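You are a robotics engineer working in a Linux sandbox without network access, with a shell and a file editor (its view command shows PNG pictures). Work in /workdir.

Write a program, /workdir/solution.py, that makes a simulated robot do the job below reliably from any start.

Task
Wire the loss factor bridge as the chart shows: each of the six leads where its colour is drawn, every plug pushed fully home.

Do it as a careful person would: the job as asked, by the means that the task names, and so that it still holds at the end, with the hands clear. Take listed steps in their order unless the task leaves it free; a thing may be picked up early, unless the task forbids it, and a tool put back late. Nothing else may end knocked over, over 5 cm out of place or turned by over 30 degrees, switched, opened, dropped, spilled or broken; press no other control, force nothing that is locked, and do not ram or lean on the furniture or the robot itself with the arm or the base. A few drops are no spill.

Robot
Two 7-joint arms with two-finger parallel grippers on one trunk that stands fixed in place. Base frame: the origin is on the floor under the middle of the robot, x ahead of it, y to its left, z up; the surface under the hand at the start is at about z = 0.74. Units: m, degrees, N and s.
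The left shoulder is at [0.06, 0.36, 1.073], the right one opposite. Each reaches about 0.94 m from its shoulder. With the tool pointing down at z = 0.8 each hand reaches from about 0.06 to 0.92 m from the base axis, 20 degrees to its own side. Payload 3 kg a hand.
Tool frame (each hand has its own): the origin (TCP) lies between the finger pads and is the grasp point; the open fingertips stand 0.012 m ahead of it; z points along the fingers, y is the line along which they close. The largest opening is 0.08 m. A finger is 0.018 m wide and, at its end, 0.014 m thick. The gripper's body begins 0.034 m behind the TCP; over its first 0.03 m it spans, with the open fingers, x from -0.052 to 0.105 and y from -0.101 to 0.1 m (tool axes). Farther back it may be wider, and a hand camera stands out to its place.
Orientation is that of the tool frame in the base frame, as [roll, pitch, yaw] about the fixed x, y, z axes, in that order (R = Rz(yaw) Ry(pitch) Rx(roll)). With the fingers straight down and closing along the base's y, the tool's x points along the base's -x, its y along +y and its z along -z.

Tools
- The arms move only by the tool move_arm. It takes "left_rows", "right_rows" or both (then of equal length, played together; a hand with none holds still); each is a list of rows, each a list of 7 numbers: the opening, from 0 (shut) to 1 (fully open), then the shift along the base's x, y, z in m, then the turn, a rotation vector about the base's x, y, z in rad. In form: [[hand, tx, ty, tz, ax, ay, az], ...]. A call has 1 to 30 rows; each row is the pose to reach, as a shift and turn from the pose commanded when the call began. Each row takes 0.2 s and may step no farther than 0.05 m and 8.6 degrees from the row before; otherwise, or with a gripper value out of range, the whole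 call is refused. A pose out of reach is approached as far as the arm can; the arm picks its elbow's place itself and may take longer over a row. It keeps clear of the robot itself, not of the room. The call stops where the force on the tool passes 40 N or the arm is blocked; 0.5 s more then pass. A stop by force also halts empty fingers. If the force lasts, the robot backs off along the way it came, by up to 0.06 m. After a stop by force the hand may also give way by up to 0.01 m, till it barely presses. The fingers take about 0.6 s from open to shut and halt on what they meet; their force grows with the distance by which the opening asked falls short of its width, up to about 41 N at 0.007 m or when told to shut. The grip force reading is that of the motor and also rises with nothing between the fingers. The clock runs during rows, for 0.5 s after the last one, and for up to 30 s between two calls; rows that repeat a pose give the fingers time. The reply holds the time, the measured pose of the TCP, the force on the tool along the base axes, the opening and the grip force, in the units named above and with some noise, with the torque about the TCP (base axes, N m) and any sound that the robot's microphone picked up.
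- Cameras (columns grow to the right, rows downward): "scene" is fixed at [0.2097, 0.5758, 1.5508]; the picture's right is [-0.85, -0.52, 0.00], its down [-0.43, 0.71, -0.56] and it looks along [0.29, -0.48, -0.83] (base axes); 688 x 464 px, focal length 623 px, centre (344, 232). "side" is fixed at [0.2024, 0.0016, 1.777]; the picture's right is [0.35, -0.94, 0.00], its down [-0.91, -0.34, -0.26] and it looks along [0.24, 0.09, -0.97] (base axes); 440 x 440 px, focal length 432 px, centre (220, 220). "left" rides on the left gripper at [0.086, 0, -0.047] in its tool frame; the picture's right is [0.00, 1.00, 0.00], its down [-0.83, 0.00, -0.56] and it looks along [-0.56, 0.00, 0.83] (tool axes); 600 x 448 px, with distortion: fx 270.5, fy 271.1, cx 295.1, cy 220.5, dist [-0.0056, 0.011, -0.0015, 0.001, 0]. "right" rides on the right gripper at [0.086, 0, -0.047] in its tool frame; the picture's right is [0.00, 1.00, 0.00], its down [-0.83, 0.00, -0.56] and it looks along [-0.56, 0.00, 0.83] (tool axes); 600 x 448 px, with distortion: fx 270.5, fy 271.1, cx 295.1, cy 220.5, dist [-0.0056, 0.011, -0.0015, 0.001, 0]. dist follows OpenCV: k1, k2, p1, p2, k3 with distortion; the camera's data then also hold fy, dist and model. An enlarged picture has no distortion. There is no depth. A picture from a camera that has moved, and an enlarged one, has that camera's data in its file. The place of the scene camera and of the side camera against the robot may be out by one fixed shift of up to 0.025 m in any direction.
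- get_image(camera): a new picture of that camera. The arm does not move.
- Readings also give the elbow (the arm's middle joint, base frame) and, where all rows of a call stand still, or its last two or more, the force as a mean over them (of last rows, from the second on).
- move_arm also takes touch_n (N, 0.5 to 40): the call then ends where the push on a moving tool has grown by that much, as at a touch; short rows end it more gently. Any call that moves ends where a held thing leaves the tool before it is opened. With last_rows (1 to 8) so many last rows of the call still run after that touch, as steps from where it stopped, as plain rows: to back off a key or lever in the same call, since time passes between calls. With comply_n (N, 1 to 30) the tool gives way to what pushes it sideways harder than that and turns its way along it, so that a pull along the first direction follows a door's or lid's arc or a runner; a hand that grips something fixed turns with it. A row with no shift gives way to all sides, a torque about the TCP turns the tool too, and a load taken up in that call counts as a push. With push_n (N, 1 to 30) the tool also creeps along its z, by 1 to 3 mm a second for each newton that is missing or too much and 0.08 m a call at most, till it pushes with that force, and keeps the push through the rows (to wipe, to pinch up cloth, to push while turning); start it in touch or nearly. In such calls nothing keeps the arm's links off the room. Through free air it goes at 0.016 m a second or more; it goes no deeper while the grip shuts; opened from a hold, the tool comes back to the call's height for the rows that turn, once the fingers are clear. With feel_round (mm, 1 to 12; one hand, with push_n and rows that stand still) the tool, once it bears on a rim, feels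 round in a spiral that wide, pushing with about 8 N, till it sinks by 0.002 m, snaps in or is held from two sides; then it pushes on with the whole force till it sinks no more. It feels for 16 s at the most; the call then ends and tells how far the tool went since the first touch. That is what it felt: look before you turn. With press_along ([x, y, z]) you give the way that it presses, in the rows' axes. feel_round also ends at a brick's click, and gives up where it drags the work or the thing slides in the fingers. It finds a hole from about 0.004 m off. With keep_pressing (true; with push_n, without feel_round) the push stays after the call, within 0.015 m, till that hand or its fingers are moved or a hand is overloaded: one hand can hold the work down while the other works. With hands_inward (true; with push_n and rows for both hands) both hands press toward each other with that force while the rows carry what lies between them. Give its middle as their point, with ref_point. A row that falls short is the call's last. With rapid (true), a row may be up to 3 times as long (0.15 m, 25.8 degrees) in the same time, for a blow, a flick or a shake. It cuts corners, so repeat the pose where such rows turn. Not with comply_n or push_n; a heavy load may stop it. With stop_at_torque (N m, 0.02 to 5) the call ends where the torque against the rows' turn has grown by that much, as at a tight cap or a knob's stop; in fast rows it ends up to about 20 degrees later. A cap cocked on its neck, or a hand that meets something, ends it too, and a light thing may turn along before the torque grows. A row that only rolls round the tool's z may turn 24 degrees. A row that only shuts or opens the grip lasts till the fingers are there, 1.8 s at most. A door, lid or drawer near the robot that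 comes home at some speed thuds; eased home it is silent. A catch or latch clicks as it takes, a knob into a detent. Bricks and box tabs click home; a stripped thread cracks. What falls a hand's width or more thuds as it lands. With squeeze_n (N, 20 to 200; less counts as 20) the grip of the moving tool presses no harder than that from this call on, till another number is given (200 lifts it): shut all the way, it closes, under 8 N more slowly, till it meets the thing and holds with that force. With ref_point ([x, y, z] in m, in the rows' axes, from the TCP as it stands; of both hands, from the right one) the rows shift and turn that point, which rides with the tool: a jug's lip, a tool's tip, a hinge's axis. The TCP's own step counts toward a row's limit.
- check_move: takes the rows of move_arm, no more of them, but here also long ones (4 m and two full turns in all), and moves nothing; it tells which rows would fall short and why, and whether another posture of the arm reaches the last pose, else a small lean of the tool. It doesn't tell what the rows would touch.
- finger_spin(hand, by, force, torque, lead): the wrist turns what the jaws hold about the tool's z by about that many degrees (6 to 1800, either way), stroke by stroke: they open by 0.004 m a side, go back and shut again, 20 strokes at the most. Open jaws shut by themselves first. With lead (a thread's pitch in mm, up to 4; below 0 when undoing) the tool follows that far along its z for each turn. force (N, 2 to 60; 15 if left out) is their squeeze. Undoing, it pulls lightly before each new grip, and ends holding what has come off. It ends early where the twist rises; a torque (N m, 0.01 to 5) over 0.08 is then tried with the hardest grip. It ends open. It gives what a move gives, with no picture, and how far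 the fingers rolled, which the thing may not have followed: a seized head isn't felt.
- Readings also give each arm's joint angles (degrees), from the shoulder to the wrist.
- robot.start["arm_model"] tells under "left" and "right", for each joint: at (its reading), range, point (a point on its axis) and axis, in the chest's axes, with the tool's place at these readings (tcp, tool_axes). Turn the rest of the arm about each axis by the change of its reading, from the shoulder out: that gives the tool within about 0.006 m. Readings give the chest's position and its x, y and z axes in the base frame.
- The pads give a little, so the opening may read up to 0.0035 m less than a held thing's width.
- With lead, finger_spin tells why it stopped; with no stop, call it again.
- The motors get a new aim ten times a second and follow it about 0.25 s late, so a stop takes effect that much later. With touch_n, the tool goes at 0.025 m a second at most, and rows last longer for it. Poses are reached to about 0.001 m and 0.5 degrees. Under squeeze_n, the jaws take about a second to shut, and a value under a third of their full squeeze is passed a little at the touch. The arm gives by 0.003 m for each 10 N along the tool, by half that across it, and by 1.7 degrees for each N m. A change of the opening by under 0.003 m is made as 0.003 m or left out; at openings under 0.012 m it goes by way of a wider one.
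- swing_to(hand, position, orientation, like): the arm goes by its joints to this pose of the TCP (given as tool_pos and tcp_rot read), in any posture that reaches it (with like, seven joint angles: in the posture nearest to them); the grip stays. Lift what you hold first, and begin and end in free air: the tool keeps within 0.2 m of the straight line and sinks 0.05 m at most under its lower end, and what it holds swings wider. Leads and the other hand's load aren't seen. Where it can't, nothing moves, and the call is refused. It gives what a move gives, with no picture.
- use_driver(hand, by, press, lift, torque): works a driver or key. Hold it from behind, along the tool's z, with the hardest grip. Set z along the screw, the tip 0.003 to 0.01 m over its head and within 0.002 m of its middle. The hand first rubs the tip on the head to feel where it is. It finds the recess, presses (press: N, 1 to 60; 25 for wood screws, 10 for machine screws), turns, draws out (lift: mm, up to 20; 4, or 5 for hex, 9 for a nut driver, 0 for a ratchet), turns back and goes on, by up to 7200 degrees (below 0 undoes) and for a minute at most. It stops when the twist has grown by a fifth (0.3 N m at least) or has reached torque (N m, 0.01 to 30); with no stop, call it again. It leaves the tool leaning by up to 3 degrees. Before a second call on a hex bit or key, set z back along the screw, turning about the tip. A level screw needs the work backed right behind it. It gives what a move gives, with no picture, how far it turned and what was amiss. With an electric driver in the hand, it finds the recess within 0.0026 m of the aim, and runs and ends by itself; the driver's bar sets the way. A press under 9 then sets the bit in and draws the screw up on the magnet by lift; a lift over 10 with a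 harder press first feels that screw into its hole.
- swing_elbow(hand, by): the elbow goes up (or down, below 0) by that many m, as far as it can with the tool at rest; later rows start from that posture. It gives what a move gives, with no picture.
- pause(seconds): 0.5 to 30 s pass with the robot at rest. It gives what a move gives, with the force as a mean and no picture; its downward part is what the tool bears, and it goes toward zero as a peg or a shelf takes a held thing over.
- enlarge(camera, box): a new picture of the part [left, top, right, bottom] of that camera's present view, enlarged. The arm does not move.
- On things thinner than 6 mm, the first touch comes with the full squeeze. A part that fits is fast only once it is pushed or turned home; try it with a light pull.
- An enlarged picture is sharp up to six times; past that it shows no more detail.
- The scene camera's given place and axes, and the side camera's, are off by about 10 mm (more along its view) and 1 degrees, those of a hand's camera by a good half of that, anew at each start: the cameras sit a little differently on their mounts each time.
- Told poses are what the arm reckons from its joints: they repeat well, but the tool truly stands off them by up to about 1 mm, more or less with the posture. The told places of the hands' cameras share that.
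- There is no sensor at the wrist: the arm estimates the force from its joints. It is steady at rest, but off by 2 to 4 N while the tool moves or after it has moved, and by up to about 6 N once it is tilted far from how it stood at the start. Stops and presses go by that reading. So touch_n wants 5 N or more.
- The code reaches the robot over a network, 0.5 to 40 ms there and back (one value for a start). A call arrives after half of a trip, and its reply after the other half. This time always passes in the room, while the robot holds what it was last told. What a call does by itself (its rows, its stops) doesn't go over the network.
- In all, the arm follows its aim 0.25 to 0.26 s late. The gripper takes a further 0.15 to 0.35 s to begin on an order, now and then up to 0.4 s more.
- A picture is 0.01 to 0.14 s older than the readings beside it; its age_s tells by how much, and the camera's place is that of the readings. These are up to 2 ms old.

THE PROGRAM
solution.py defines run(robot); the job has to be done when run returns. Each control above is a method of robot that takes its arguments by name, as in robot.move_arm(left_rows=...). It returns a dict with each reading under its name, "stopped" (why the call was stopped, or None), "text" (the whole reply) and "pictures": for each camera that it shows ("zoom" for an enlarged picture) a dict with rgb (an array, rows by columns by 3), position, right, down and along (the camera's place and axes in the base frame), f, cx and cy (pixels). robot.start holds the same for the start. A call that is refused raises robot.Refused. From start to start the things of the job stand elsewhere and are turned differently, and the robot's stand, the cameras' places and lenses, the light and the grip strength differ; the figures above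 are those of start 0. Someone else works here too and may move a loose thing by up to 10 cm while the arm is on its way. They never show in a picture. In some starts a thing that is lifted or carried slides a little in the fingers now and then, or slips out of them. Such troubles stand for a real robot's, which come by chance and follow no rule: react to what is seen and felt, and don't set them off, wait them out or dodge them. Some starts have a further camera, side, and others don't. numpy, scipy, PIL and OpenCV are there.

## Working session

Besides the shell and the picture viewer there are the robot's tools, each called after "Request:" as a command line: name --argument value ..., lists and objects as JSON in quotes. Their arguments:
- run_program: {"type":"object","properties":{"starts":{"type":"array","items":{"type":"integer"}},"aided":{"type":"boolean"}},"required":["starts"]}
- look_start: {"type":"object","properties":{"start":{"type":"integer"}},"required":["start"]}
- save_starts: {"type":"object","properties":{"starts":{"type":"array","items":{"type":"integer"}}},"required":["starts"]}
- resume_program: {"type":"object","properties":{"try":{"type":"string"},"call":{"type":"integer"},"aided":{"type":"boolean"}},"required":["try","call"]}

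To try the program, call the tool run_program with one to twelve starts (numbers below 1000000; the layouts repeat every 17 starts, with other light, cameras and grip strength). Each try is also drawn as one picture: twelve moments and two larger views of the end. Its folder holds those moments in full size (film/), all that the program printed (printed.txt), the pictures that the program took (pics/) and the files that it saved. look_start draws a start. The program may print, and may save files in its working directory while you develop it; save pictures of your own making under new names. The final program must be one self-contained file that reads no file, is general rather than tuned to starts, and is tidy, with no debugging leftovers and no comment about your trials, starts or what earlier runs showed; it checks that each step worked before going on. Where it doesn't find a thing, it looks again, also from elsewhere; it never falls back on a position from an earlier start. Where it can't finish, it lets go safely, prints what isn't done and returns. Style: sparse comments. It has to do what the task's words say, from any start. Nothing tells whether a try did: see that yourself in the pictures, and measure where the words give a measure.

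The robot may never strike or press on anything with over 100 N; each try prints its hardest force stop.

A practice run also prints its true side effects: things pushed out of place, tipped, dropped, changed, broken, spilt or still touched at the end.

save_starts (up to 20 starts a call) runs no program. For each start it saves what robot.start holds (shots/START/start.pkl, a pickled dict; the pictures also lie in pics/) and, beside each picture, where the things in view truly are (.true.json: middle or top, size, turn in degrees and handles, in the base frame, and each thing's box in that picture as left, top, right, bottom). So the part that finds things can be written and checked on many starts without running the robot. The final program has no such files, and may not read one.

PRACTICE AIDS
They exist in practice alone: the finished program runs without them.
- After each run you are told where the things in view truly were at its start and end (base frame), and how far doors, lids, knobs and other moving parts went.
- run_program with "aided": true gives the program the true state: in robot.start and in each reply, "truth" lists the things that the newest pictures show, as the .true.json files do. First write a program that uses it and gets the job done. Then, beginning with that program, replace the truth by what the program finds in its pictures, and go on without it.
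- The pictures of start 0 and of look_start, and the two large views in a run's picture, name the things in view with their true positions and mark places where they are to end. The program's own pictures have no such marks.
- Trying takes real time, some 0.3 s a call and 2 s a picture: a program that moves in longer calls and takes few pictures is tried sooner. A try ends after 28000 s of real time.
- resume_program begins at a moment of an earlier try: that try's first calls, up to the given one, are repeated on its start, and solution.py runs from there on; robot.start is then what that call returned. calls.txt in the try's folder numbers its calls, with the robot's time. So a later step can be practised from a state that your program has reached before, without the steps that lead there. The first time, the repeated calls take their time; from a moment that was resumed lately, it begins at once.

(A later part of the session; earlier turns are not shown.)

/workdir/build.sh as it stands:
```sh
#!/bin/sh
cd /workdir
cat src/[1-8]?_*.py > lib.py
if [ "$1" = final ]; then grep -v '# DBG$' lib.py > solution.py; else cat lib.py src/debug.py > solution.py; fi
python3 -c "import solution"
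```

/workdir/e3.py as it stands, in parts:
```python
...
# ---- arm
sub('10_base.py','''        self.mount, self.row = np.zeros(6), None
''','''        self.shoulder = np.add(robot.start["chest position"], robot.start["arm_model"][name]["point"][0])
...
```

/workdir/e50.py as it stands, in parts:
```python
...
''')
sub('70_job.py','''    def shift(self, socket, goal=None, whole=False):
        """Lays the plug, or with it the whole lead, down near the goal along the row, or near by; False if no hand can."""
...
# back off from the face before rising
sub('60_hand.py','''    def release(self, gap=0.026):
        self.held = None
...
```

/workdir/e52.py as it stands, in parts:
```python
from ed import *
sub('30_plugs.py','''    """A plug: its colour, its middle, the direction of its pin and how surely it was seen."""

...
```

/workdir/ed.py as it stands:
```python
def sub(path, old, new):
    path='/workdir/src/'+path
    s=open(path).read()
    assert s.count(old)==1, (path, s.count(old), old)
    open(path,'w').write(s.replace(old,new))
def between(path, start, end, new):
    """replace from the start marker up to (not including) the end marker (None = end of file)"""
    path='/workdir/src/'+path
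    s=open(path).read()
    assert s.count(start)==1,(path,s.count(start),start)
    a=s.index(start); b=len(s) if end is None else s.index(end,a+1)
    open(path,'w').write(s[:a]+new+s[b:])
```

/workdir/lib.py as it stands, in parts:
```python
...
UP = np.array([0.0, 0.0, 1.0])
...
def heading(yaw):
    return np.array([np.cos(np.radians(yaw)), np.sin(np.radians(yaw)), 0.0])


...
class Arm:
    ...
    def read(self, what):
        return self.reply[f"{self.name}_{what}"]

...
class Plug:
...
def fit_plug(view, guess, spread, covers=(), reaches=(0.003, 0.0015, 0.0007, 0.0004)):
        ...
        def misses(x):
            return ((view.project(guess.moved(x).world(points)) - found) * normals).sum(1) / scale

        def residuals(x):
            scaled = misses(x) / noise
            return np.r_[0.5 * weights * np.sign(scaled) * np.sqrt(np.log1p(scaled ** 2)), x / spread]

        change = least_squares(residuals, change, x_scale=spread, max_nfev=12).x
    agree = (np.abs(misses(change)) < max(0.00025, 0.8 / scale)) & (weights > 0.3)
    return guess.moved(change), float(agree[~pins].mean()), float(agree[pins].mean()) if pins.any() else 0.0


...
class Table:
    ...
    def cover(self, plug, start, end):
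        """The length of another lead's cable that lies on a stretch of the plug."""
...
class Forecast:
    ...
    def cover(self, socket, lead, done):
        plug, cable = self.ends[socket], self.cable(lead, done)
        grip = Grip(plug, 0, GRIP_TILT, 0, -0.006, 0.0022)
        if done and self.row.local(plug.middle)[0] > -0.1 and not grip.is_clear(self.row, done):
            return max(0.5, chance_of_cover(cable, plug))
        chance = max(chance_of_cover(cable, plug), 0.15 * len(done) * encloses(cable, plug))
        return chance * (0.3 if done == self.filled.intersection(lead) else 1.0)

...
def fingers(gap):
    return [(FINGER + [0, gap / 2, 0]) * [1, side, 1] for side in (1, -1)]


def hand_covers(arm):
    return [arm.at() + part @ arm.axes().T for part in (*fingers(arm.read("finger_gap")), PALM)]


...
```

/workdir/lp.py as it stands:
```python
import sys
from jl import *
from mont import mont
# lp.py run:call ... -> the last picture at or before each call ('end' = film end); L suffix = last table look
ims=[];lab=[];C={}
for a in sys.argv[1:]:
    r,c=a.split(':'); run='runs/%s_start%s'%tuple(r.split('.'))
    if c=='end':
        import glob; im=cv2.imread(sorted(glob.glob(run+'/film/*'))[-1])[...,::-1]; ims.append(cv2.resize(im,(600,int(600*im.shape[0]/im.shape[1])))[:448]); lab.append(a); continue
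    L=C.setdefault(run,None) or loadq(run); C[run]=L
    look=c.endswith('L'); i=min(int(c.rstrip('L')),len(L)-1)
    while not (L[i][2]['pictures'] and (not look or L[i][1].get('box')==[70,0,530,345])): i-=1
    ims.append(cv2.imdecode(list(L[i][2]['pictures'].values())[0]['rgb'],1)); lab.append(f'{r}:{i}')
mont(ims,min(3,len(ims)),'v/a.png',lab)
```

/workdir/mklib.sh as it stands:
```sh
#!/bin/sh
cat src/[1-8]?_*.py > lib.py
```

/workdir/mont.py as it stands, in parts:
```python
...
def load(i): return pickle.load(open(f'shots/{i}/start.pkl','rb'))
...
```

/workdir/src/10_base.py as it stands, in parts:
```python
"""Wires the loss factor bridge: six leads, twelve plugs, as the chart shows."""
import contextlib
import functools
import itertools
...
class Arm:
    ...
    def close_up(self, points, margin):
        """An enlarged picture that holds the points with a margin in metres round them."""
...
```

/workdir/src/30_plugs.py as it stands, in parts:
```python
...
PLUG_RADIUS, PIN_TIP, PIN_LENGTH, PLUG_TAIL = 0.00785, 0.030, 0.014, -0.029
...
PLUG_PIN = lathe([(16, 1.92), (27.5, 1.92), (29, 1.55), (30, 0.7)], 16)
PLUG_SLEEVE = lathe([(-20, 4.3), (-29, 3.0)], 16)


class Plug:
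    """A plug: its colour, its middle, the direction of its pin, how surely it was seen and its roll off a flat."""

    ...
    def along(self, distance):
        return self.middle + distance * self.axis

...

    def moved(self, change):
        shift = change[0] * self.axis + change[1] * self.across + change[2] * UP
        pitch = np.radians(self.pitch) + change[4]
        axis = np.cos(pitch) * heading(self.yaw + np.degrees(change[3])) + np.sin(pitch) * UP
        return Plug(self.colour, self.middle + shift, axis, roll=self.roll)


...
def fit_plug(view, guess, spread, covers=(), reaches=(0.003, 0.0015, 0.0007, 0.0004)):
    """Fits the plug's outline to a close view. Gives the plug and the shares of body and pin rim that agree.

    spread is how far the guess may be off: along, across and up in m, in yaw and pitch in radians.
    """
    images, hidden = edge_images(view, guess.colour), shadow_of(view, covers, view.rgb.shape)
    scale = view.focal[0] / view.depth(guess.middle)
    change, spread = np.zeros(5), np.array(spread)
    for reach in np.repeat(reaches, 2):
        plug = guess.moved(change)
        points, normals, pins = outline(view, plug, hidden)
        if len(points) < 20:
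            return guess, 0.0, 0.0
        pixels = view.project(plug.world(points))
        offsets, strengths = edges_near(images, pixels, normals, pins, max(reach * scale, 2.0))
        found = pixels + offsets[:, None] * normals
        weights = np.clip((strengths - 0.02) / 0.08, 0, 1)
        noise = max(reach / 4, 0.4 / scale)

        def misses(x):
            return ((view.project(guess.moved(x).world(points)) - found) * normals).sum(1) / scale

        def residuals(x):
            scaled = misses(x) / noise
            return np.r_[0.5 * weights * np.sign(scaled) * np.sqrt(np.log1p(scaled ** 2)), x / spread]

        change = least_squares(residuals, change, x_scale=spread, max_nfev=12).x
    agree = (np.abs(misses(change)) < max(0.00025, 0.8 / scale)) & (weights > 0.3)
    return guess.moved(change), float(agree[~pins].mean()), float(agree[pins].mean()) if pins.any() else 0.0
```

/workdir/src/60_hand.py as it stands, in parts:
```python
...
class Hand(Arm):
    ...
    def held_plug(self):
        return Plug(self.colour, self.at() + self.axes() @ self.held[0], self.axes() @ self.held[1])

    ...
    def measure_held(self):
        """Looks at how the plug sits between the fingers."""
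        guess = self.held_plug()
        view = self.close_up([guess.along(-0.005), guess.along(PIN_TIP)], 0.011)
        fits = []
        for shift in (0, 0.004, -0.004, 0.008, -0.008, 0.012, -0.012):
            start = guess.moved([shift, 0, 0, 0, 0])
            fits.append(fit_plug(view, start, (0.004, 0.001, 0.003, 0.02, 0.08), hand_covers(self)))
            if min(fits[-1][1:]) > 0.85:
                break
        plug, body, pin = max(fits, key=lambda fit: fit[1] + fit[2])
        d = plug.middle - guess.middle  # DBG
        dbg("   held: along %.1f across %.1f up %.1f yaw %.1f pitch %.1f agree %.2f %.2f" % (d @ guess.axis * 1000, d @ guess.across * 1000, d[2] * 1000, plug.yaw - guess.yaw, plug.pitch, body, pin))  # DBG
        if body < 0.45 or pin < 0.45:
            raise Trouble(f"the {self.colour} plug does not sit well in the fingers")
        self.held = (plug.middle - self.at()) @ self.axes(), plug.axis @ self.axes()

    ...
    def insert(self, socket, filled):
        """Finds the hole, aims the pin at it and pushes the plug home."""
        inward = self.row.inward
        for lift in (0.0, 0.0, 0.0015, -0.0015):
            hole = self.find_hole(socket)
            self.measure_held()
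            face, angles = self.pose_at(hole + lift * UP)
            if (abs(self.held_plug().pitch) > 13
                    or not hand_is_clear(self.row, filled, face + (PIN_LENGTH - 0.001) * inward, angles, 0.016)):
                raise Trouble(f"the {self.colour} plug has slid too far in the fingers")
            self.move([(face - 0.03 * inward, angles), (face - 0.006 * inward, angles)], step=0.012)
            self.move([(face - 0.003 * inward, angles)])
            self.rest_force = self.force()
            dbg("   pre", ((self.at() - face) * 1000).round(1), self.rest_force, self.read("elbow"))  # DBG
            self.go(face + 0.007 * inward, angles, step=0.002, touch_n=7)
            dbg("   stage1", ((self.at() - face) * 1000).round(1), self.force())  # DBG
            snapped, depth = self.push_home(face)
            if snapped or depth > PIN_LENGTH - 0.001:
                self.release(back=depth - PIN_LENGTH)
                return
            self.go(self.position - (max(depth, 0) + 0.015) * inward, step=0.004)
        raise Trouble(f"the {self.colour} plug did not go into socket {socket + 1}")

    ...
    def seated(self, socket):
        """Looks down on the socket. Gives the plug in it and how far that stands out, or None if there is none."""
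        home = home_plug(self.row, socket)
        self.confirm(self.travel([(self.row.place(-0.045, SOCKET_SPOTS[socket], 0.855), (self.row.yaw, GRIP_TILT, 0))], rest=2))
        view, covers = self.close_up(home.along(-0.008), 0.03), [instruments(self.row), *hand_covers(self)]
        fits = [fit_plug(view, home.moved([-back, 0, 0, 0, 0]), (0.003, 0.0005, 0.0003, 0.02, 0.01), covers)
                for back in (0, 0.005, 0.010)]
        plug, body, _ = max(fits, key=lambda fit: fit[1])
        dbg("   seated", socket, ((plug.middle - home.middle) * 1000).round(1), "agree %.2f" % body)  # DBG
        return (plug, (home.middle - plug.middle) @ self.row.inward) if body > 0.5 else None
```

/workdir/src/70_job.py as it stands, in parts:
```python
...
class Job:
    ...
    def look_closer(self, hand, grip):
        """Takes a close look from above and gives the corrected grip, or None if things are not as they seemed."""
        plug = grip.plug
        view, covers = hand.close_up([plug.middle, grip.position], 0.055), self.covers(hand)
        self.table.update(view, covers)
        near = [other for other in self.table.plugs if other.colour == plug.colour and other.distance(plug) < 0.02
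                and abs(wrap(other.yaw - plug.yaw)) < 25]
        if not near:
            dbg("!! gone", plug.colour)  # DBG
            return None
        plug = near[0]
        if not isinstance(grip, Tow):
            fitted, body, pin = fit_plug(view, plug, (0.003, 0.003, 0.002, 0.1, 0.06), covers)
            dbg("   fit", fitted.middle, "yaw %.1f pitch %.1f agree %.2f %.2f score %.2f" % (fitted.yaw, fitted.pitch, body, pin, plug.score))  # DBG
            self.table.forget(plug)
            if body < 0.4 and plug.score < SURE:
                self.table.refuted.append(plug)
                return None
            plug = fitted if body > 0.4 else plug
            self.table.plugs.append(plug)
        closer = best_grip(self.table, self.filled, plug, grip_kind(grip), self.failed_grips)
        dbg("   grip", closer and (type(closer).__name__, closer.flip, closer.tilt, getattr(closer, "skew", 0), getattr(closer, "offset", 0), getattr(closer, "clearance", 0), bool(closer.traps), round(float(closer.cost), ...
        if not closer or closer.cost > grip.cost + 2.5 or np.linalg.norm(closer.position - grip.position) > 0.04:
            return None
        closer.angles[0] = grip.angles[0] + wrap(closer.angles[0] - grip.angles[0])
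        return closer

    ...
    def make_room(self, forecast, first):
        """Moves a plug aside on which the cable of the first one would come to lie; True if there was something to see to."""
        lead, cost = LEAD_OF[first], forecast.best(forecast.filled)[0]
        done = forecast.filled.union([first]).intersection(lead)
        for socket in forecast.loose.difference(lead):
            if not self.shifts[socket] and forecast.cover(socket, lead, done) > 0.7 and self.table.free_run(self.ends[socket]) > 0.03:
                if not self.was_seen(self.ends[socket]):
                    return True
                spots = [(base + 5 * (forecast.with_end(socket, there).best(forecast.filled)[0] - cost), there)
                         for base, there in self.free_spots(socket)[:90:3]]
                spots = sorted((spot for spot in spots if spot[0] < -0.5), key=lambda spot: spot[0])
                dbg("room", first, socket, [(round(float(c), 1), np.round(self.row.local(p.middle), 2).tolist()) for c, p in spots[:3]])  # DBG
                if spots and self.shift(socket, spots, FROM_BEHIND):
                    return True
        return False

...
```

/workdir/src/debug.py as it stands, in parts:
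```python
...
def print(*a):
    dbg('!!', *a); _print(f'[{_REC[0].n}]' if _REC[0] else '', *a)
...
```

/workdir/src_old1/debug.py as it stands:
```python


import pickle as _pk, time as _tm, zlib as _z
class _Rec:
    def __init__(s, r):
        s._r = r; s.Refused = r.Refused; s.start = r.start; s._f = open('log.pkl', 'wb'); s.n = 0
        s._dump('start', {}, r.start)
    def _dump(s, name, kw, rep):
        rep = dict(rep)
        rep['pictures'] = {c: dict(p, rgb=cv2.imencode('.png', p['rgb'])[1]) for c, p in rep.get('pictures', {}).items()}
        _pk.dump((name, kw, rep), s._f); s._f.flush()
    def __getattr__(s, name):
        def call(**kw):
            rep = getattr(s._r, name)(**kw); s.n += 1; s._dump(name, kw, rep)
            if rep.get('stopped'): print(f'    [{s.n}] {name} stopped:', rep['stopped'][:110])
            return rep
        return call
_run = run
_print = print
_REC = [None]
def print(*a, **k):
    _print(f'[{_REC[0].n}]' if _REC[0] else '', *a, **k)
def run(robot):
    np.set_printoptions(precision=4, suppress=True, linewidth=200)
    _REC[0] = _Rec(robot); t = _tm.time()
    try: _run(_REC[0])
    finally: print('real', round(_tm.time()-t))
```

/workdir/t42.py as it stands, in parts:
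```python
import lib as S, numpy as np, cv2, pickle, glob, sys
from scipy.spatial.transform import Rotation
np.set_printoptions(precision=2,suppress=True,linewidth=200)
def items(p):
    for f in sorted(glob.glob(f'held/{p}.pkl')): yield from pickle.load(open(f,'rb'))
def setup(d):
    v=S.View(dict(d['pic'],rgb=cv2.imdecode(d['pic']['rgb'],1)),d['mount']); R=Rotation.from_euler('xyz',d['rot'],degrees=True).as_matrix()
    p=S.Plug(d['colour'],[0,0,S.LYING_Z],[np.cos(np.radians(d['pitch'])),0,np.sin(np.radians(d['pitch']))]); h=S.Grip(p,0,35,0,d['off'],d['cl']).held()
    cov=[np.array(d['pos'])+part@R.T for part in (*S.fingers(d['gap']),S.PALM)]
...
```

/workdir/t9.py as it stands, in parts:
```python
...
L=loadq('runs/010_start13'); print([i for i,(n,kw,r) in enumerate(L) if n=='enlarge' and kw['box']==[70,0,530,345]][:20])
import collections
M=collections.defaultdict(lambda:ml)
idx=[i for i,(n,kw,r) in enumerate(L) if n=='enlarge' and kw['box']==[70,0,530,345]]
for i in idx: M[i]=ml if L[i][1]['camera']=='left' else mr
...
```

```bash
cd /workdir && cat > e53.py <<'E'
from ed import *
sub('30_plugs.py','roll=self.roll)','roll=self.roll + change[5])')
sub('30_plugs.py','''    def moved(self, change):
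        shift = change[0] * self.axis + change[1] * self.across + change[2] * UP
        pitch = np.radians(self.pitch) + change[4]
        axis = np.cos(pitch) * heading(self.yaw + np.degrees(change[3])) + np.sin(pitch) * UP
        return Plug(self.colour, self.middle + shift, axis, roll=self.roll + change[5])
''','''    def moved(self, along, across=0.0, up=0.0, yaw=0.0, pitch=0.0, roll=0.0):
        middle, pitch = self.along(along) + across * self.across + up * UP, np.radians(self.pitch) + pitch
        axis = np.cos(pitch) * heading(self.yaw + np.degrees(yaw)) + np.sin(pitch) * UP
        return Plug(self.colour, middle, axis, roll=self.roll + roll)
''')
s=open('/workdir/src/30_plugs.py').read().replace('guess.moved(change)','guess.moved(*change)').replace('guess.moved(x)','guess.moved(*x)').replace('np.zeros(5), np.array(spread)','np.zeros(6), np.array(spread)').replace('in yaw and pitch in radians','in yaw, pitch and roll in radians')
open('/workdir/src/30_plugs.py','w').write(s)
sub('60_hand.py','''            start = guess.moved([shift, 0, 0, 0, 0])
            fits.append(fit_plug(view, start, (0.004, 0.001, 0.003, 0.02, 0.08), hand_covers(self)))
            if min(fits[-1][1:]) > 0.85:
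                break
        plug, body, pin = max(fits, key=lambda fit: fit[1] + fit[2])
''','''            fits += [fit_plug(view, guess.moved(shift, roll=roll), (0.004, 0.001, 0.003, 0.02, 0.08, 0.1), hand_covers(self))
                     for roll in np.radians([0, 11, -11, 22.5])]
            plug, body, pin = max(fits, key=lambda fit: fit[1] + fit[2])
            if min(body, pin) > 0.85:
                break
''')
sub('60_hand.py','''pitch %.1f agree %.2f %.2f" % (d @ guess.axis * 1000, d @ guess.across * 1000, d[2] * 1000, plug.yaw - guess.yaw, plug.pitch, body, pin))''','''pitch %.1f agree %.2f %.2f roll %.0f" % (d @ guess.axis * 1000, d @ guess.across * 1000, d[2] * 1000, plug.yaw - guess.yaw, plug.pitch, body, pin, np.degrees(plug.roll)))''')
sub('60_hand.py','home.moved([-back, 0, 0, 0, 0]), (0.003, 0.0005, 0.0003, 0.02, 0.01)','home.moved(-back), (0.003, 0.0005, 0.0003, 0.02, 0.01, 0.1)')
sub('70_job.py','(0.003, 0.003, 0.002, 0.1, 0.06)','(0.003, 0.003, 0.002, 0.1, 0.06, 0.05)')
E
python e53.py && ./mklib.sh && grep -n "moved(" src/*.py | wc -l && cat > t43.py <<'E'
from t42 import *
import time
for d in items(sys.argv[1]):
    v,g,cov=setup(d); res=[]; t=time.time()
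    for roll in (0,11,-11,22.5):
        p,b,pin=S.fit_plug(v,g.moved(0,roll=np.radians(roll)),(0.004,0.001,0.003,0.02,0.08,0.1),cov); res.append((b,pin,(p.along(.03)-g.along(.03))[2]*1000,p.pitch,np.degrees(p.roll)))
    p0=S.fit_plug(v,g,(0.004,0.001,0.003,0.02,0.08,1e-4),cov)[0]; tip0=(p0.along(.03)-g.along(.03))[2]*1000
    res=np.array(res); P=d['push']; k=(res[:,0]+res[:,1]).argmax(); miss=not P or P[-1][0]<5
    if len(sys.argv)>2 and not miss and abs(res[k,2]-tip0)<0.7: continue
    print(d['run'],d['call'],d['colour'][:3],d['k'],'MISS' if miss else 'hit ','b',res[:,0],'roll',res[:,4].round(),'tip',res[:,2].round(1),'d %.1f'%(res[k,2]-tip0),'p %.0f'%res[k,3],'pin %.1f'%res[k,1], '' if miss else 'z %.1f fz %.1f'%(P[-1][2][2],P[-1][3][2]))
E
python t43.py '01[78]*' odd
```

```text
6
017.23 552 red 0 MISS b [1.   0.88 1.   0.88] roll [ 1. 15. -1. 18.] tip [-1.  -5.3 -1.5 -5.9] d -0.1 p -0 pin 1.0 
017.41 273 gre 0 hit  b [0.98 0.78 1.   0.87] roll [-1. 14. -5. 21.] tip [ 1.2 -2.3 -0.1 -4. ] d -1.2 p 2 pin 1.0 z -0.2 fz 0.3
017.41 314 bla 0 hit  b [0.97 0.83 0.99 0.77] roll [-1. 13. -5. 21.] tip [ 4.7  0.9  2.8 -1. ] d -1.8 p 6 pin 1.0 z -0.1 fz -1.8
018.18 206 bla 0 hit  b [0.87 0.89 0.89 0.91] roll [ 0.  5. -5.  6.] tip [-0.  -0.7 -0.9 -1. ] d -0.9 p -0 pin 1.0 z 0.7 fz -0.6
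018.20 312 bla 0 hit  b [0.89 0.91 0.97 0.88] roll [-0.  8. -5. 11.] tip [ 1.  -0.5 -0.7 -2.2] d -1.6 p -2 pin 1.0 z -0.0 fz 1.1
018.20 529 gre 0 MISS b [0.98 1.   0.92 1.  ] roll [  5.  18. -17.  19.] tip [ 1.7 -2.8 -4.4 -3.3] d -4.8 p -0 pin 1.0 
018.20 541 gre 1 MISS b [1.   1.   0.92 1.  ] roll [  5.  17. -16.  20.] tip [ 1.8 -2.6 -4.3 -3.1] d -0.3 p 2 pin 1.0 
018.20 553 gre 2 MISS b [0.9  1.   0.92 1.  ] roll [-12.  17. -17.  19.] tip [-3.9 -2.5 -4.2 -3. ] d -4.7 p 0 pin 1.0 
018.20 566 gre 3 MISS b [0.91 1.   0.92 1.  ] roll [-11.  17. -16.  20.] tip [-3.5 -2.7 -4.4 -3.6] d -4.6 p -0 pin 1.0 
018.20 603 gre 0 MISS b [0.98 0.94 1.   1.  ] roll [  2.  24. -13.  29.] tip [ 3.7 -2.2 -1.5 -1.8] d -5.5 p -0 pin 1.0 
018.20 615 gre 1 MISS b [1.  0.9 1.  1. ] roll [-10.  23. -11.  31.] tip [-0.9 -2.3 -1.2 -1.6] d -4.8 p -0 pin 1.0 
018.20 627 gre 2 MISS b [0.98 0.92 1.   1.  ] roll [  1.  23. -11.  30.] tip [ 3.7 -2.3 -0.8 -1.7] d -4.7 p 1 pin 1.0 
018.20 639 gre 3 MISS b [0.98 0.9  1.   1.  ] roll [  1.  22. -10.  31.] tip [ 3.4 -2.5 -0.9 -1.6] d -4.4 p 1 pin 1.0 
018.20 965 yel 0 hit  b [1.   0.77 1.   0.88] roll [-2. 14. -3. 20.] tip [-0.5 -4.3 -1.1 -6.1] d -0.8 p -1 pin 1.0 z 1.0 fz 2.0
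018.23 321 bla 0 MISS b [0.62 0.63 0.72 0.72] roll [  9.  12. -16.  21.] tip [7.1 6.8 3.4 4.8] d 4.9 p 7 pin 0.5 
018.23 452 bla 0 hit  b [0.94 0.66 0.96 0.8 ] roll [ 0.  9. -5. 23.] tip [ 1.7 -1.2 -0.3 -3.2] d -2.0 p 6 pin 1.0 z 0.1 fz 2.2
018.23 940 yel 0 hit  b [0.99 0.9  1.   0.86] roll [ 1. 15. -4. 18.] tip [-0.  -4.5 -1.7 -5.6] d -1.7 p -3 pin 1.0 z 0.5 fz 1.2
018.32 269 bla 0 hit  b [0.84 0.92 0.92 0.89] roll [-1.  8. -8. 35.] tip [ 1.  -0.7 -0.4 -1.3] d -1.7 p -1 pin 1.0 z 0.1 fz -0.3
018.43 139 red 0 hit  b [1.   0.87 1.   0.86] roll [ 0. 11. -1. 15.] tip [ 1.3 -2.   0.4 -3.9] d 0.9 p 1 pin 1.0 z -0.0 fz -0.1
018.57 161 red 0 hit  b [1.   0.88 0.93 0.86] roll [  1.  18. -11.  17.] tip [ 0.5 -4.6 -3.2 -4.3] d -4.9 p -4 pin 1.0 z 0.2 fz 2.6
018.57 225 bla 0 hit  b [0.89 0.88 0.95 0.88] roll [ 1. 11. -6. 18.] tip [ 0.7 -1.2 -0.4 -4.4] d -5.2 p -5 pin 1.0 z 0.1 fz 0.9
018.57 627 blu 0 hit  b [1.   0.91 0.95 0.87] roll [ 1. 14. -7. 14.] tip [-1.4 -5.7 -3.3 -5.8] d -4.6 p -4 pin 1.0 z 0.2 fz 0.4
018.57 807 yel 0 MISS b [1.   0.91 1.   1.  ] roll [ -4.  15. -11.  33.] tip [ 1.4 -2.7 -0.3 -0.8] d -2.2 p -4 pin 1.0 
018.57 819 yel 1 hit  b [1.   0.91 1.   1.  ] roll [-6. 14. -8. 36.] tip [-0.3 -5.3 -0.5 -1.5] d 0.9 p -3 pin 1.0 z 0.5 fz 1.2
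```

```bash
cd /workdir && python - <<'E'
s=open('lib.py').read()
s=s.replace("    agree = (np.abs(misses(change))","    global LAST; LAST=(misses(change)*1000,weights,pins,change/spread)\n    agree = (np.abs(misses(change))")
open('lib.py','w').write(s)
E
cat > t44.py <<'E'
from t42 import *
import time
np.set_printoptions(precision=1,suppress=True,linewidth=200)
want=[a.split(':') for a in sys.argv[1:]]
for run,call in want:
  for d in items(run.replace('.','_start')):
    if d['call']!=int(call): continue
    v,g,cov=setup(d); res=[]; t=time.time()
    for roll in np.arange(-22.5,22,3.75):
        p,b,pin=S.fit_plug(v,g.moved(0,roll=np.radians(roll)),(0.004,0.001,0.003,0.02,0.08,0.02),cov); m,w,pins,x=S.LAST
        res.append((100*np.mean((w>0.3)/(1+(m/0.1)**2)),(p.along(.03)-g.along(.03))[2]*1000,p.pitch))
    res=np.array(res); P=d['push']; miss=not P or P[-1][0]<5
    print(d['run'],d['call'],d['colour'][:3],'MISS' if miss else 'hit','%.1fs'%(time.time()-t)); print('   q  ',res[:,0].round().astype(int)); print('   tip',res[:,1])
E
python t44.py 018.20:529 018.20:603 018.20:699 018.20:312 018.23:321 018.23:452 018.32:269 018.57:161 018.57:225 018.57:807 017.41:314 017.23:552
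```

```text
018.20 529 gre MISS 1.3s
   q   [85 87 83 77 69 63 58 66 69 72 81 85]
   tip [-4.  -4.4 -4.5 -4.1 -2.8 -0.8  1.7  1.7  2.  -1.  -2.3 -3.1]
018.20 603 gre MISS 1.4s
   q   [80 87 89 88 78 68 64 67 62 62 66 73]
   tip [-2.3 -2.1 -1.7 -1.3 -0.5  1.7  3.9  3.6  3.9  1.1 -0.8 -2. ]
018.20 699 gre hit 1.4s
   q   [59 57 64 71 78 84 85 77 63 59 61 62]
   tip [-7.  -6.9 -6.4 -5.6 -4.1 -2.4 -0.8 -1.  -1.2 -4.  -5.9 -6.5]
018.20 312 bla hit 1.4s
   q   [59 61 68 76 82 85 86 79 72 71 67 62]
   tip [-5.2 -5.  -4.3 -3.2 -1.4  0.4  1.   0.9 -0.1 -1.9 -3.5 -4.7]
018.23 321 bla MISS 1.6s
   q   [33 36 35 33 30 28 25 30 33 33 35 34]
   tip [3.8 3.6 3.4 2.9 2.3 2.  0.7 5.1 6.7 7.  6.4 5.4]
018.23 452 bla hit 1.4s
   q   [61 59 67 75 81 82 81 78 69 63 64 65]
   tip [-3.1 -3.5 -3.1 -2.3 -1.1  0.2  1.7  1.4  0.2 -1.4 -1.6 -2.5]
018.32 269 bla hit 1.4s
   q   [59 63 69 74 75 80 84 76 73 72 66 62]
   tip [-4.  -3.5 -2.6 -1.4  0.1  1.1  1.   1.1 -0.6 -1.8 -3.  -3.9]
018.57 161 red hit 1.4s
   q   [61 61 60 60 60 68 73 63 49 51 55 58]
   tip [-5.2 -5.1 -4.4 -3.4 -2.2  0.4  0.5  0.4  0.2 -2.5 -4.1 -4.8]
018.57 225 bla hit 1.5s
   q   [62 62 60 61 65 74 68 64 56 57 59 61]
   tip [-5.  -4.8 -4.1 -3.1 -0.8  0.9  0.8  0.7  0.3 -1.5 -3.6 -4.5]
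018.57 807 yel MISS 1.3s
   q   [75 80 88 93 89 83 76 66 65 70 74 73]
   tip [-2.9 -2.3 -1.4 -0.4  0.5  1.3  1.6  1.8 -0.7 -2.1 -2.6 -2.8]
017.41 314 bla hit 1.5s
   q   [57 60 65 73 80 85 86 75 64 59 59 57]
   tip [-1.7 -1.2 -0.5  0.5  2.   3.5  4.5  4.2  3.6  1.4  0.5 -0.8]
017.23 552 red MISS 1.4s
   q   [66 62 69 74 80 83 83 80 69 63 67 67]
   tip [-6.5 -6.4 -6.1 -5.4 -4.4 -2.7 -1.  -1.4 -1.6 -4.6 -5.4 -6. ]
```

```bash
cd /workdir && cat > e54.py <<'E'
from ed import *
s=open('/workdir/src/30_plugs.py').read().replace('np.zeros(6), np.array(spread)','np.zeros(5), np.array(spread)').replace('in yaw, pitch and roll in radians','in yaw and pitch in radians')
open('/workdir/src/30_plugs.py','w').write(s)
sub('30_plugs.py','''    """Fits the plug's outline to a close view. Gives the plug and the shares of body and pin rim that agree.
''','''    """Fits the plug's outline to a close view.
''')
sub('30_plugs.py','''            return guess, 0.0, 0.0
''','''            return Fit(guess, 0.0, 0.0, 0.0)
''')
sub('30_plugs.py','''    return guess.moved(*change), float(agree[~pins].mean()), float(agree[pins].mean()) if pins.any() else 0.0
''','''    closeness = np.mean((weights > 0.3) / (1 + (misses(change) / 0.0001) ** 2))
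    return Fit(guess.moved(*change), agree[~pins].mean(), agree[pins].sum() / max(pins.sum(), 1), closeness)
''')
sub('30_plugs.py','''(-29, 3.0)], 16)
''','''(-29, 3.0)], 16)

# A fitted plug, the shares of its body's and pin's rim that agree with the picture, and how closely they do.
Fit = collections.namedtuple("Fit", "plug body pin closeness")
''')
sub('10_base.py','import contextlib\n','import collections\nimport contextlib\n')
between('60_hand.py','''        """Looks at how the plug sits between the fingers."""''','        d = plug.middle - guess.middle','''        """Looks at how the plug sits between the fingers. Its height shows by its width, which changes with its roll."""
        guess = self.held_plug()
        view = self.close_up([guess.along(-0.005), guess.along(PIN_TIP)], 0.011)

        def fit(shift, roll):
            return fit_plug(view, guess.moved(shift, roll=roll), (0.004, 0.001, 0.003, 0.02, 0.08), hand_covers(self))

        slid = max(np.arange(-0.012, 0.013, 0.004), key=lambda shift: fit(shift, 0).closeness - 5 * abs(shift))
        fits = [fit(slid, roll) for roll in np.radians(np.arange(-22.5, 22, 2.5))]
        plug, body, pin, _ = max(fits, key=lambda fit: fit.closeness)
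''')
sub('60_hand.py','(0.0, 0.0, 0.0015, -0.0015)','(0.0, 0.0, 0.002, -0.002)')
sub('60_hand.py','0.02, 0.01, 0.1), covers)','0.02, 0.01), covers)')
sub('60_hand.py','plug, body, _ = max(fits, key=lambda fit: fit[1])','plug, body, *_ = max(fits, key=lambda fit: fit.body)')
sub('70_job.py','fitted, body, pin = fit_plug(view, plug, (0.003, 0.003, 0.002, 0.1, 0.06, 0.05), covers)','fitted, body, *_ = fit_plug(view, plug, (0.003, 0.003, 0.002, 0.1, 0.06), covers)')
sub('70_job.py','''agree %.2f %.2f score %.2f" % (fitted.yaw, fitted.pitch, body, pin, plug.score))''','''agree %.2f %.2f score %.2f" % (fitted.yaw, fitted.pitch, body, _[0], plug.score))''')
E
python e54.py && ./mklib.sh && cat > t45.py <<'E'
from t42 import *
import types
n=0; ds=[]
for d in items(sys.argv[1]):
    v,g,cov=setup(d)
    def fit(shift,roll): return S.fit_plug(v,g.moved(shift,roll=roll),(0.004,0.001,0.003,0.02,0.08),cov)
    slid=max(np.arange(-0.012,0.013,0.004),key=lambda s:fit(s,0).closeness-5*abs(s))
    f=max([fit(slid,r) for r in np.radians(np.arange(-22.5,22,2.5))],key=lambda f:f.closeness); f0=fit(slid,0)
    dz=(f.plug.along(.03)-f0.plug.along(.03))[2]*1000; P=d['push']; miss=not P or P[-1][0]<5; ds.append(dz)
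    if miss or abs(dz)>0.8 or abs(slid)>0.001 or f.body<0.8: print(d['run'],d['call'],d['colour'][:3],d['k'],'MISS' if miss else 'hit ','slid %.0f roll %.1f dz %.1f tip %.1f pitch %.0f'%(slid*1000,np.degrees(f.plug.roll),dz,(f.plug.along(.03)-g.along(.03))[2]*1000,f.plug.pitch),'%.2f %.2f %.2f'%f[1:], '' if miss else 'z %.1f fz %.1f'%(P[-1][2][2],P[-1][3][2]))
print(len(ds),np.std(ds))
E
(python t45.py '017*' > /tmp/a1 &  python t45.py '018*' > /tmp/a2; wait); cat /tmp/a1 /tmp/a2
```

```text
017.23 509 red 0 hit  slid 0 roll -2.5 dz -0.9 tip -0.6 pitch -0 1.00 1.00 0.87 z 0.2 fz 3.6
017.23 552 red 0 MISS slid 0 roll 0.0 dz 0.0 tip -1.0 pitch -0 1.00 1.00 0.84 
017.23 564 red 1 hit  slid 0 roll -5.0 dz -2.4 tip -1.4 pitch 1 0.98 1.00 0.86 z -0.5 fz -1.0
017.24 502 red 0 hit  slid 0 roll 2.5 dz -1.0 tip -0.7 pitch -1 1.00 1.00 0.86 z -0.0 fz 3.0
017.24 603 blu 0 hit  slid 0 roll 5.0 dz -2.3 tip -2.1 pitch -1 0.94 1.00 0.81 z -0.3 fz 4.8
017.24 772 yel 0 hit  slid 0 roll 2.5 dz -0.9 tip -0.6 pitch 1 1.00 1.00 0.84 z -0.0 fz 4.4
45 0.5323004342370327
018.20 178 red 0 hit  slid 0 roll -2.5 dz -1.3 tip -1.5 pitch -2 1.00 1.00 0.90 z 0.4 fz 2.3
018.20 415 red 0 hit  slid 0 roll -2.5 dz -1.4 tip -1.9 pitch -2 1.00 1.00 0.90 z 0.3 fz 1.3
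018.20 529 gre 0 MISS slid 0 roll -20.0 dz -6.3 tip -4.3 pitch -1 0.92 1.00 0.87 
018.20 541 gre 1 MISS slid 0 roll 20.0 dz -5.4 tip -3.3 pitch -0 1.00 1.00 0.89 
018.20 553 gre 2 MISS slid 0 roll -22.5 dz -5.9 tip -3.7 pitch -0 0.98 1.00 0.88 
018.20 566 gre 3 MISS slid 0 roll -22.5 dz -5.8 tip -3.9 pitch -1 0.97 1.00 0.88 
018.20 603 gre 0 MISS slid 0 roll -15.0 dz -5.8 tip -1.7 pitch -0 1.00 1.00 0.89 
018.20 615 gre 1 MISS slid 0 roll -12.5 dz -5.3 tip -1.4 pitch 0 1.00 1.00 0.89 
018.20 627 gre 2 MISS slid -8 roll 0.0 dz 0.0 tip 3.6 pitch 3 0.96 1.00 0.69 
018.20 639 gre 3 MISS slid 0 roll -10.0 dz -4.3 tip -0.8 pitch 1 1.00 1.00 0.85 
018.20 792 blu 0 hit  slid 0 roll -2.5 dz -1.5 tip -1.7 pitch -2 1.00 1.00 0.87 z -0.1 fz 2.0
018.20 965 yel 0 hit  slid 0 roll -2.5 dz -1.4 tip -1.0 pitch -1 1.00 1.00 0.92 z 1.0 fz 2.0
018.23 321 bla 0 MISS slid -8 roll -5.0 dz -0.3 tip 9.6 pitch 8 0.18 1.00 0.55 
018.23 452 bla 0 hit  slid 0 roll -5.0 dz -2.1 tip -0.4 pitch 6 0.96 1.00 0.82 z 0.1 fz 2.2
018.23 705 blu 0 hit  slid 0 roll -5.0 dz -2.1 tip 0.9 pitch 3 0.98 1.00 0.85 z -0.4 fz 2.3
018.23 893 yel 0 hit  slid 0 roll -2.5 dz -1.0 tip -0.6 pitch 2 1.00 1.00 0.84 z -0.1 fz 2.7
018.23 940 yel 0 hit  slid 0 roll -5.0 dz -2.2 tip -2.2 pitch -3 1.00 1.00 0.87 z 0.5 fz 1.2
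018.57 225 bla 0 hit  slid 4 roll -2.5 dz 0.4 tip 1.4 pitch 1 0.96 0.96 0.77 z 0.1 fz 0.9
018.57 491 red 0 hit  slid 4 roll 0.0 dz 0.0 tip 0.1 pitch 1 1.00 0.98 0.86 z -0.3 fz -0.5
018.57 807 yel 0 MISS slid 0 roll -10.0 dz -1.9 tip -0.0 pitch -4 1.00 1.00 0.93 
106 1.4348750469198546
```

```bash
cd /workdir && cat > t45.py <<'E'
from t42 import *
out=[]
for d in items(sys.argv[1]):
    v,g,cov=setup(d)
    def fit(shift,roll): return S.fit_plug(v,g.moved(shift,roll=roll),(0.004,0.001,0.003,0.02,0.08),cov)
    f0=max([fit(s,0) for s in np.arange(-0.012,0.013,0.004)],key=lambda f:f.closeness); slid=(f0.plug.middle-g.middle)@g.axis
    F=[fit(slid,r) for r in np.radians(np.arange(-22.5,22,2.5))]
    P=d['push']; miss=not P or P[-1][0]<5
    out.append(dict(id=(d['run'],d['call']),miss=miss,slid=slid,q=[f.closeness for f in F],tip=[(f.plug.along(.03)-g.along(.03))[2]*1000 for f in F],old=(fit(0,0).plug.along(.03)-g.along(.03))[2]*1000,P=P,hand=d['hand']))
pickle.dump(out,open(sys.argv[2],'wb'))
E
(python t45.py '01[7]*' /tmp/b1 & python t45.py '018*' /tmp/b2; wait); cat > t46.py <<'E'
import pickle,numpy as np
O=pickle.load(open('/tmp/b1','rb'))+pickle.load(open('/tmp/b2','rb')); R=np.arange(-22.5,22,2.5)
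for pen in (0,0.002,0.004,0.007):
    dz=np.array([o['tip'][np.argmax(np.array(o['q'])-pen*np.minimum(np.abs(R),10))]-o['old'] for o in O]); miss=np.array([o['miss'] for o in O])
    fz=np.array([np.mean([p[3][2]-0 for p in o['P'][-3:]]) if o['P'] else 0 for o in O])
    a=~miss&(dz<-0.8); b=~miss&(dz>-0.8)
    print(pen,'hits moved',a.sum(),np.round(dz[a],1),'fz %.1f vs %.1f+-%.1f'%(fz[a].mean(),fz[b].mean(),fz[b].std()),'miss',dz[miss].round(1))
E
python t46.py
```

```text
0 hits moved 13 [-0.9 -1.1 -1.  -2.3 -0.9 -1.3 -1.4 -1.5 -1.4 -2.1 -2.1 -1.  -2.2] fz 2.2 vs 0.7+-1.7 miss [ 0.  -6.3 -5.4 -5.9 -5.8 -5.8 -5.3 -4.9 -4.3  1.9 -1.9]
0.002 hits moved 10 [-0.9 -1.1 -2.3 -0.9 -1.5 -1.4 -2.1 -2.1 -1.  -2.2] fz 2.3 vs 0.7+-1.7 miss [ 0.  -6.3 -5.4 -5.9 -5.8 -5.8 -5.3 -4.9 -4.3  1.9 -1.9]
0.004 hits moved 9 [-0.9 -1.1 -2.3 -0.9 -1.5 -1.4 -2.1 -1.  -0.9] fz 2.4 vs 0.7+-1.7 miss [ 0.  -6.3 -5.4 -5.9 -5.8 -5.8 -5.3 -4.9 -4.3  1.9 -1.9]
0.007 hits moved 3 [-1.1 -1.  -0.9] fz 0.9 vs 0.8+-1.8 miss [ 0.  -6.3 -5.4 -5.9 -5.8 -5.8 -5.3 -4.9 -4.3  1.9 -1.9]
```

```bash
cd /workdir && cat > e55.py <<'E'
from ed import *
sub('60_hand.py','''        slid = max(np.arange(-0.012, 0.013, 0.004), key=lambda shift: fit(shift, 0).closeness - 5 * abs(shift))
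        fits = [fit(slid, roll) for roll in np.radians(np.arange(-22.5, 22, 2.5))]
        plug, body, pin, _ = max(fits, key=lambda fit: fit.closeness)
''','''        rough = closest(fit(shift, 0) for shift in np.arange(-0.012, 0.013, 0.004)).plug
        slid = (rough.middle - guess.middle) @ guess.axis
        plug, body, pin, _ = closest(fit(slid, roll) for roll in np.radians(np.arange(-22.5, 22, 2.5)))
''')
open('/workdir/src/30_plugs.py','a').write('''

def closest(fits):
    return max(fits, key=lambda fit: fit.closeness)
''')
sub('70_job.py','forecast.cover(socket, lead, done) > 0.7','forecast.cover(socket, lead, done) > 0.45')
E
python e55.py && ./mklib.sh; grep -E "plan|search|room" runs/018_start43/dbg.txt | cut -c1-150 | sed -n '1,32p' | awk '!/search [1-5]/'; python lp.py 018.43:60L 018.43:163L 018.43:215L 018.43:244L 018.43:286L 018.23:253L
```

```text
[58] search 0 [('blue', [-0.01, -0.39], 1.33)]
[88] plan 2.49 [6, 3, 2, 0, 5, 4, 8, 10] {(0, 3): {2, 6}, (2, 6): {0, 3, 4}}
[88] room 6 5 [(-6.6, [-0.19, -0.06]), (-6.5, [-0.22, -0.04]), (-6.5, [-0.27, -0.04])]
[110] plan 1.12 [6, 3, 2, 0, 5, 4, 8, 10] {(0, 3): {2, 6}, (2, 6): {0, 3, 4}}
[113] plan 2.02 [0, 6, 3, 2, 5, 4, 8, 10] {(0, 3): {2, 6}, (2, 6): {0, 3, 4}}
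[155] plan 1.89 [6, 3, 2, 5, 4, 8, 10] {(0, 3): {2, 6}, (2, 6): {3, 4}}
[160] plan 1.77 [6, 3, 2, 5, 4, 8, 10] {(0, 3): {2, 6}, (2, 6): {3, 4}}
[199] plan 1.31 [3, 2, 5, 4, 8, 10] {(0, 3): {2}, (2, 6): {3}}
[207] search 0 [('black', [-0.02, 0.06], 1.01)]
[237] plan 1.90 [3, 5, 2, 4, 8, 10] {(0, 3): {2}}
[282] plan 1.16 [2, 5, 4, 8, 10] {}
[284] plan 1.12 [2, 5, 4, 8, 10] {}
[302] plan 0.62 [2, 5, 4, 8, 10] {}
[308] plan 1.12 [2, 5, 4, 8, 10] {}
[346] plan 0.10 [5, 4, 8, 10] {}
[351] plan 0.09 [5, 4, 8, 10] {}
[387] plan -0.07 [4, 8, 10] {}
[398] plan -0.07 [4, 8, 10] {}
[435] plan -0.06 [8, 10] {}
[440] plan 0.04 [8, 10] {(5, 8): {10}}
[474] plan -0.03 [10] {}
[488] plan -0.03 [10] {}
```

View /workdir/v/a.png

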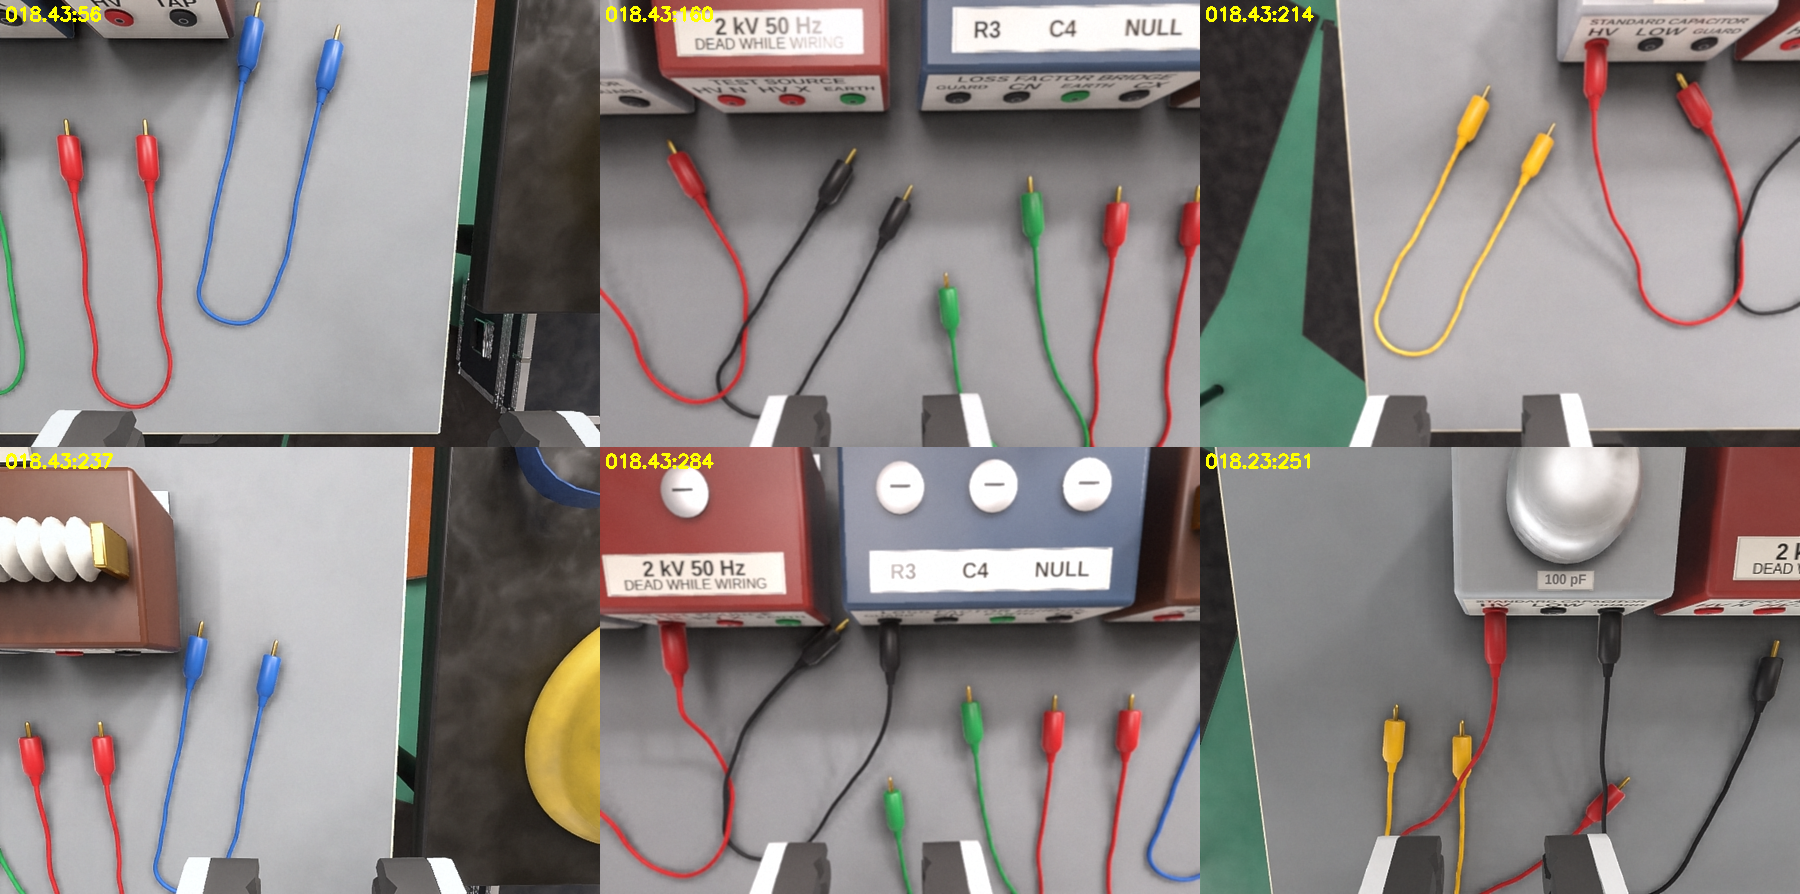

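```bash
cd /workdir && ./build.sh && python -c "import ast;ast.parse(open('solution.py').read())"; df -h /workdir | tail -1; du -sh runs
```

```text
/dev/vda        252G  3.7G   78G   5% /
1.7G	runs
```

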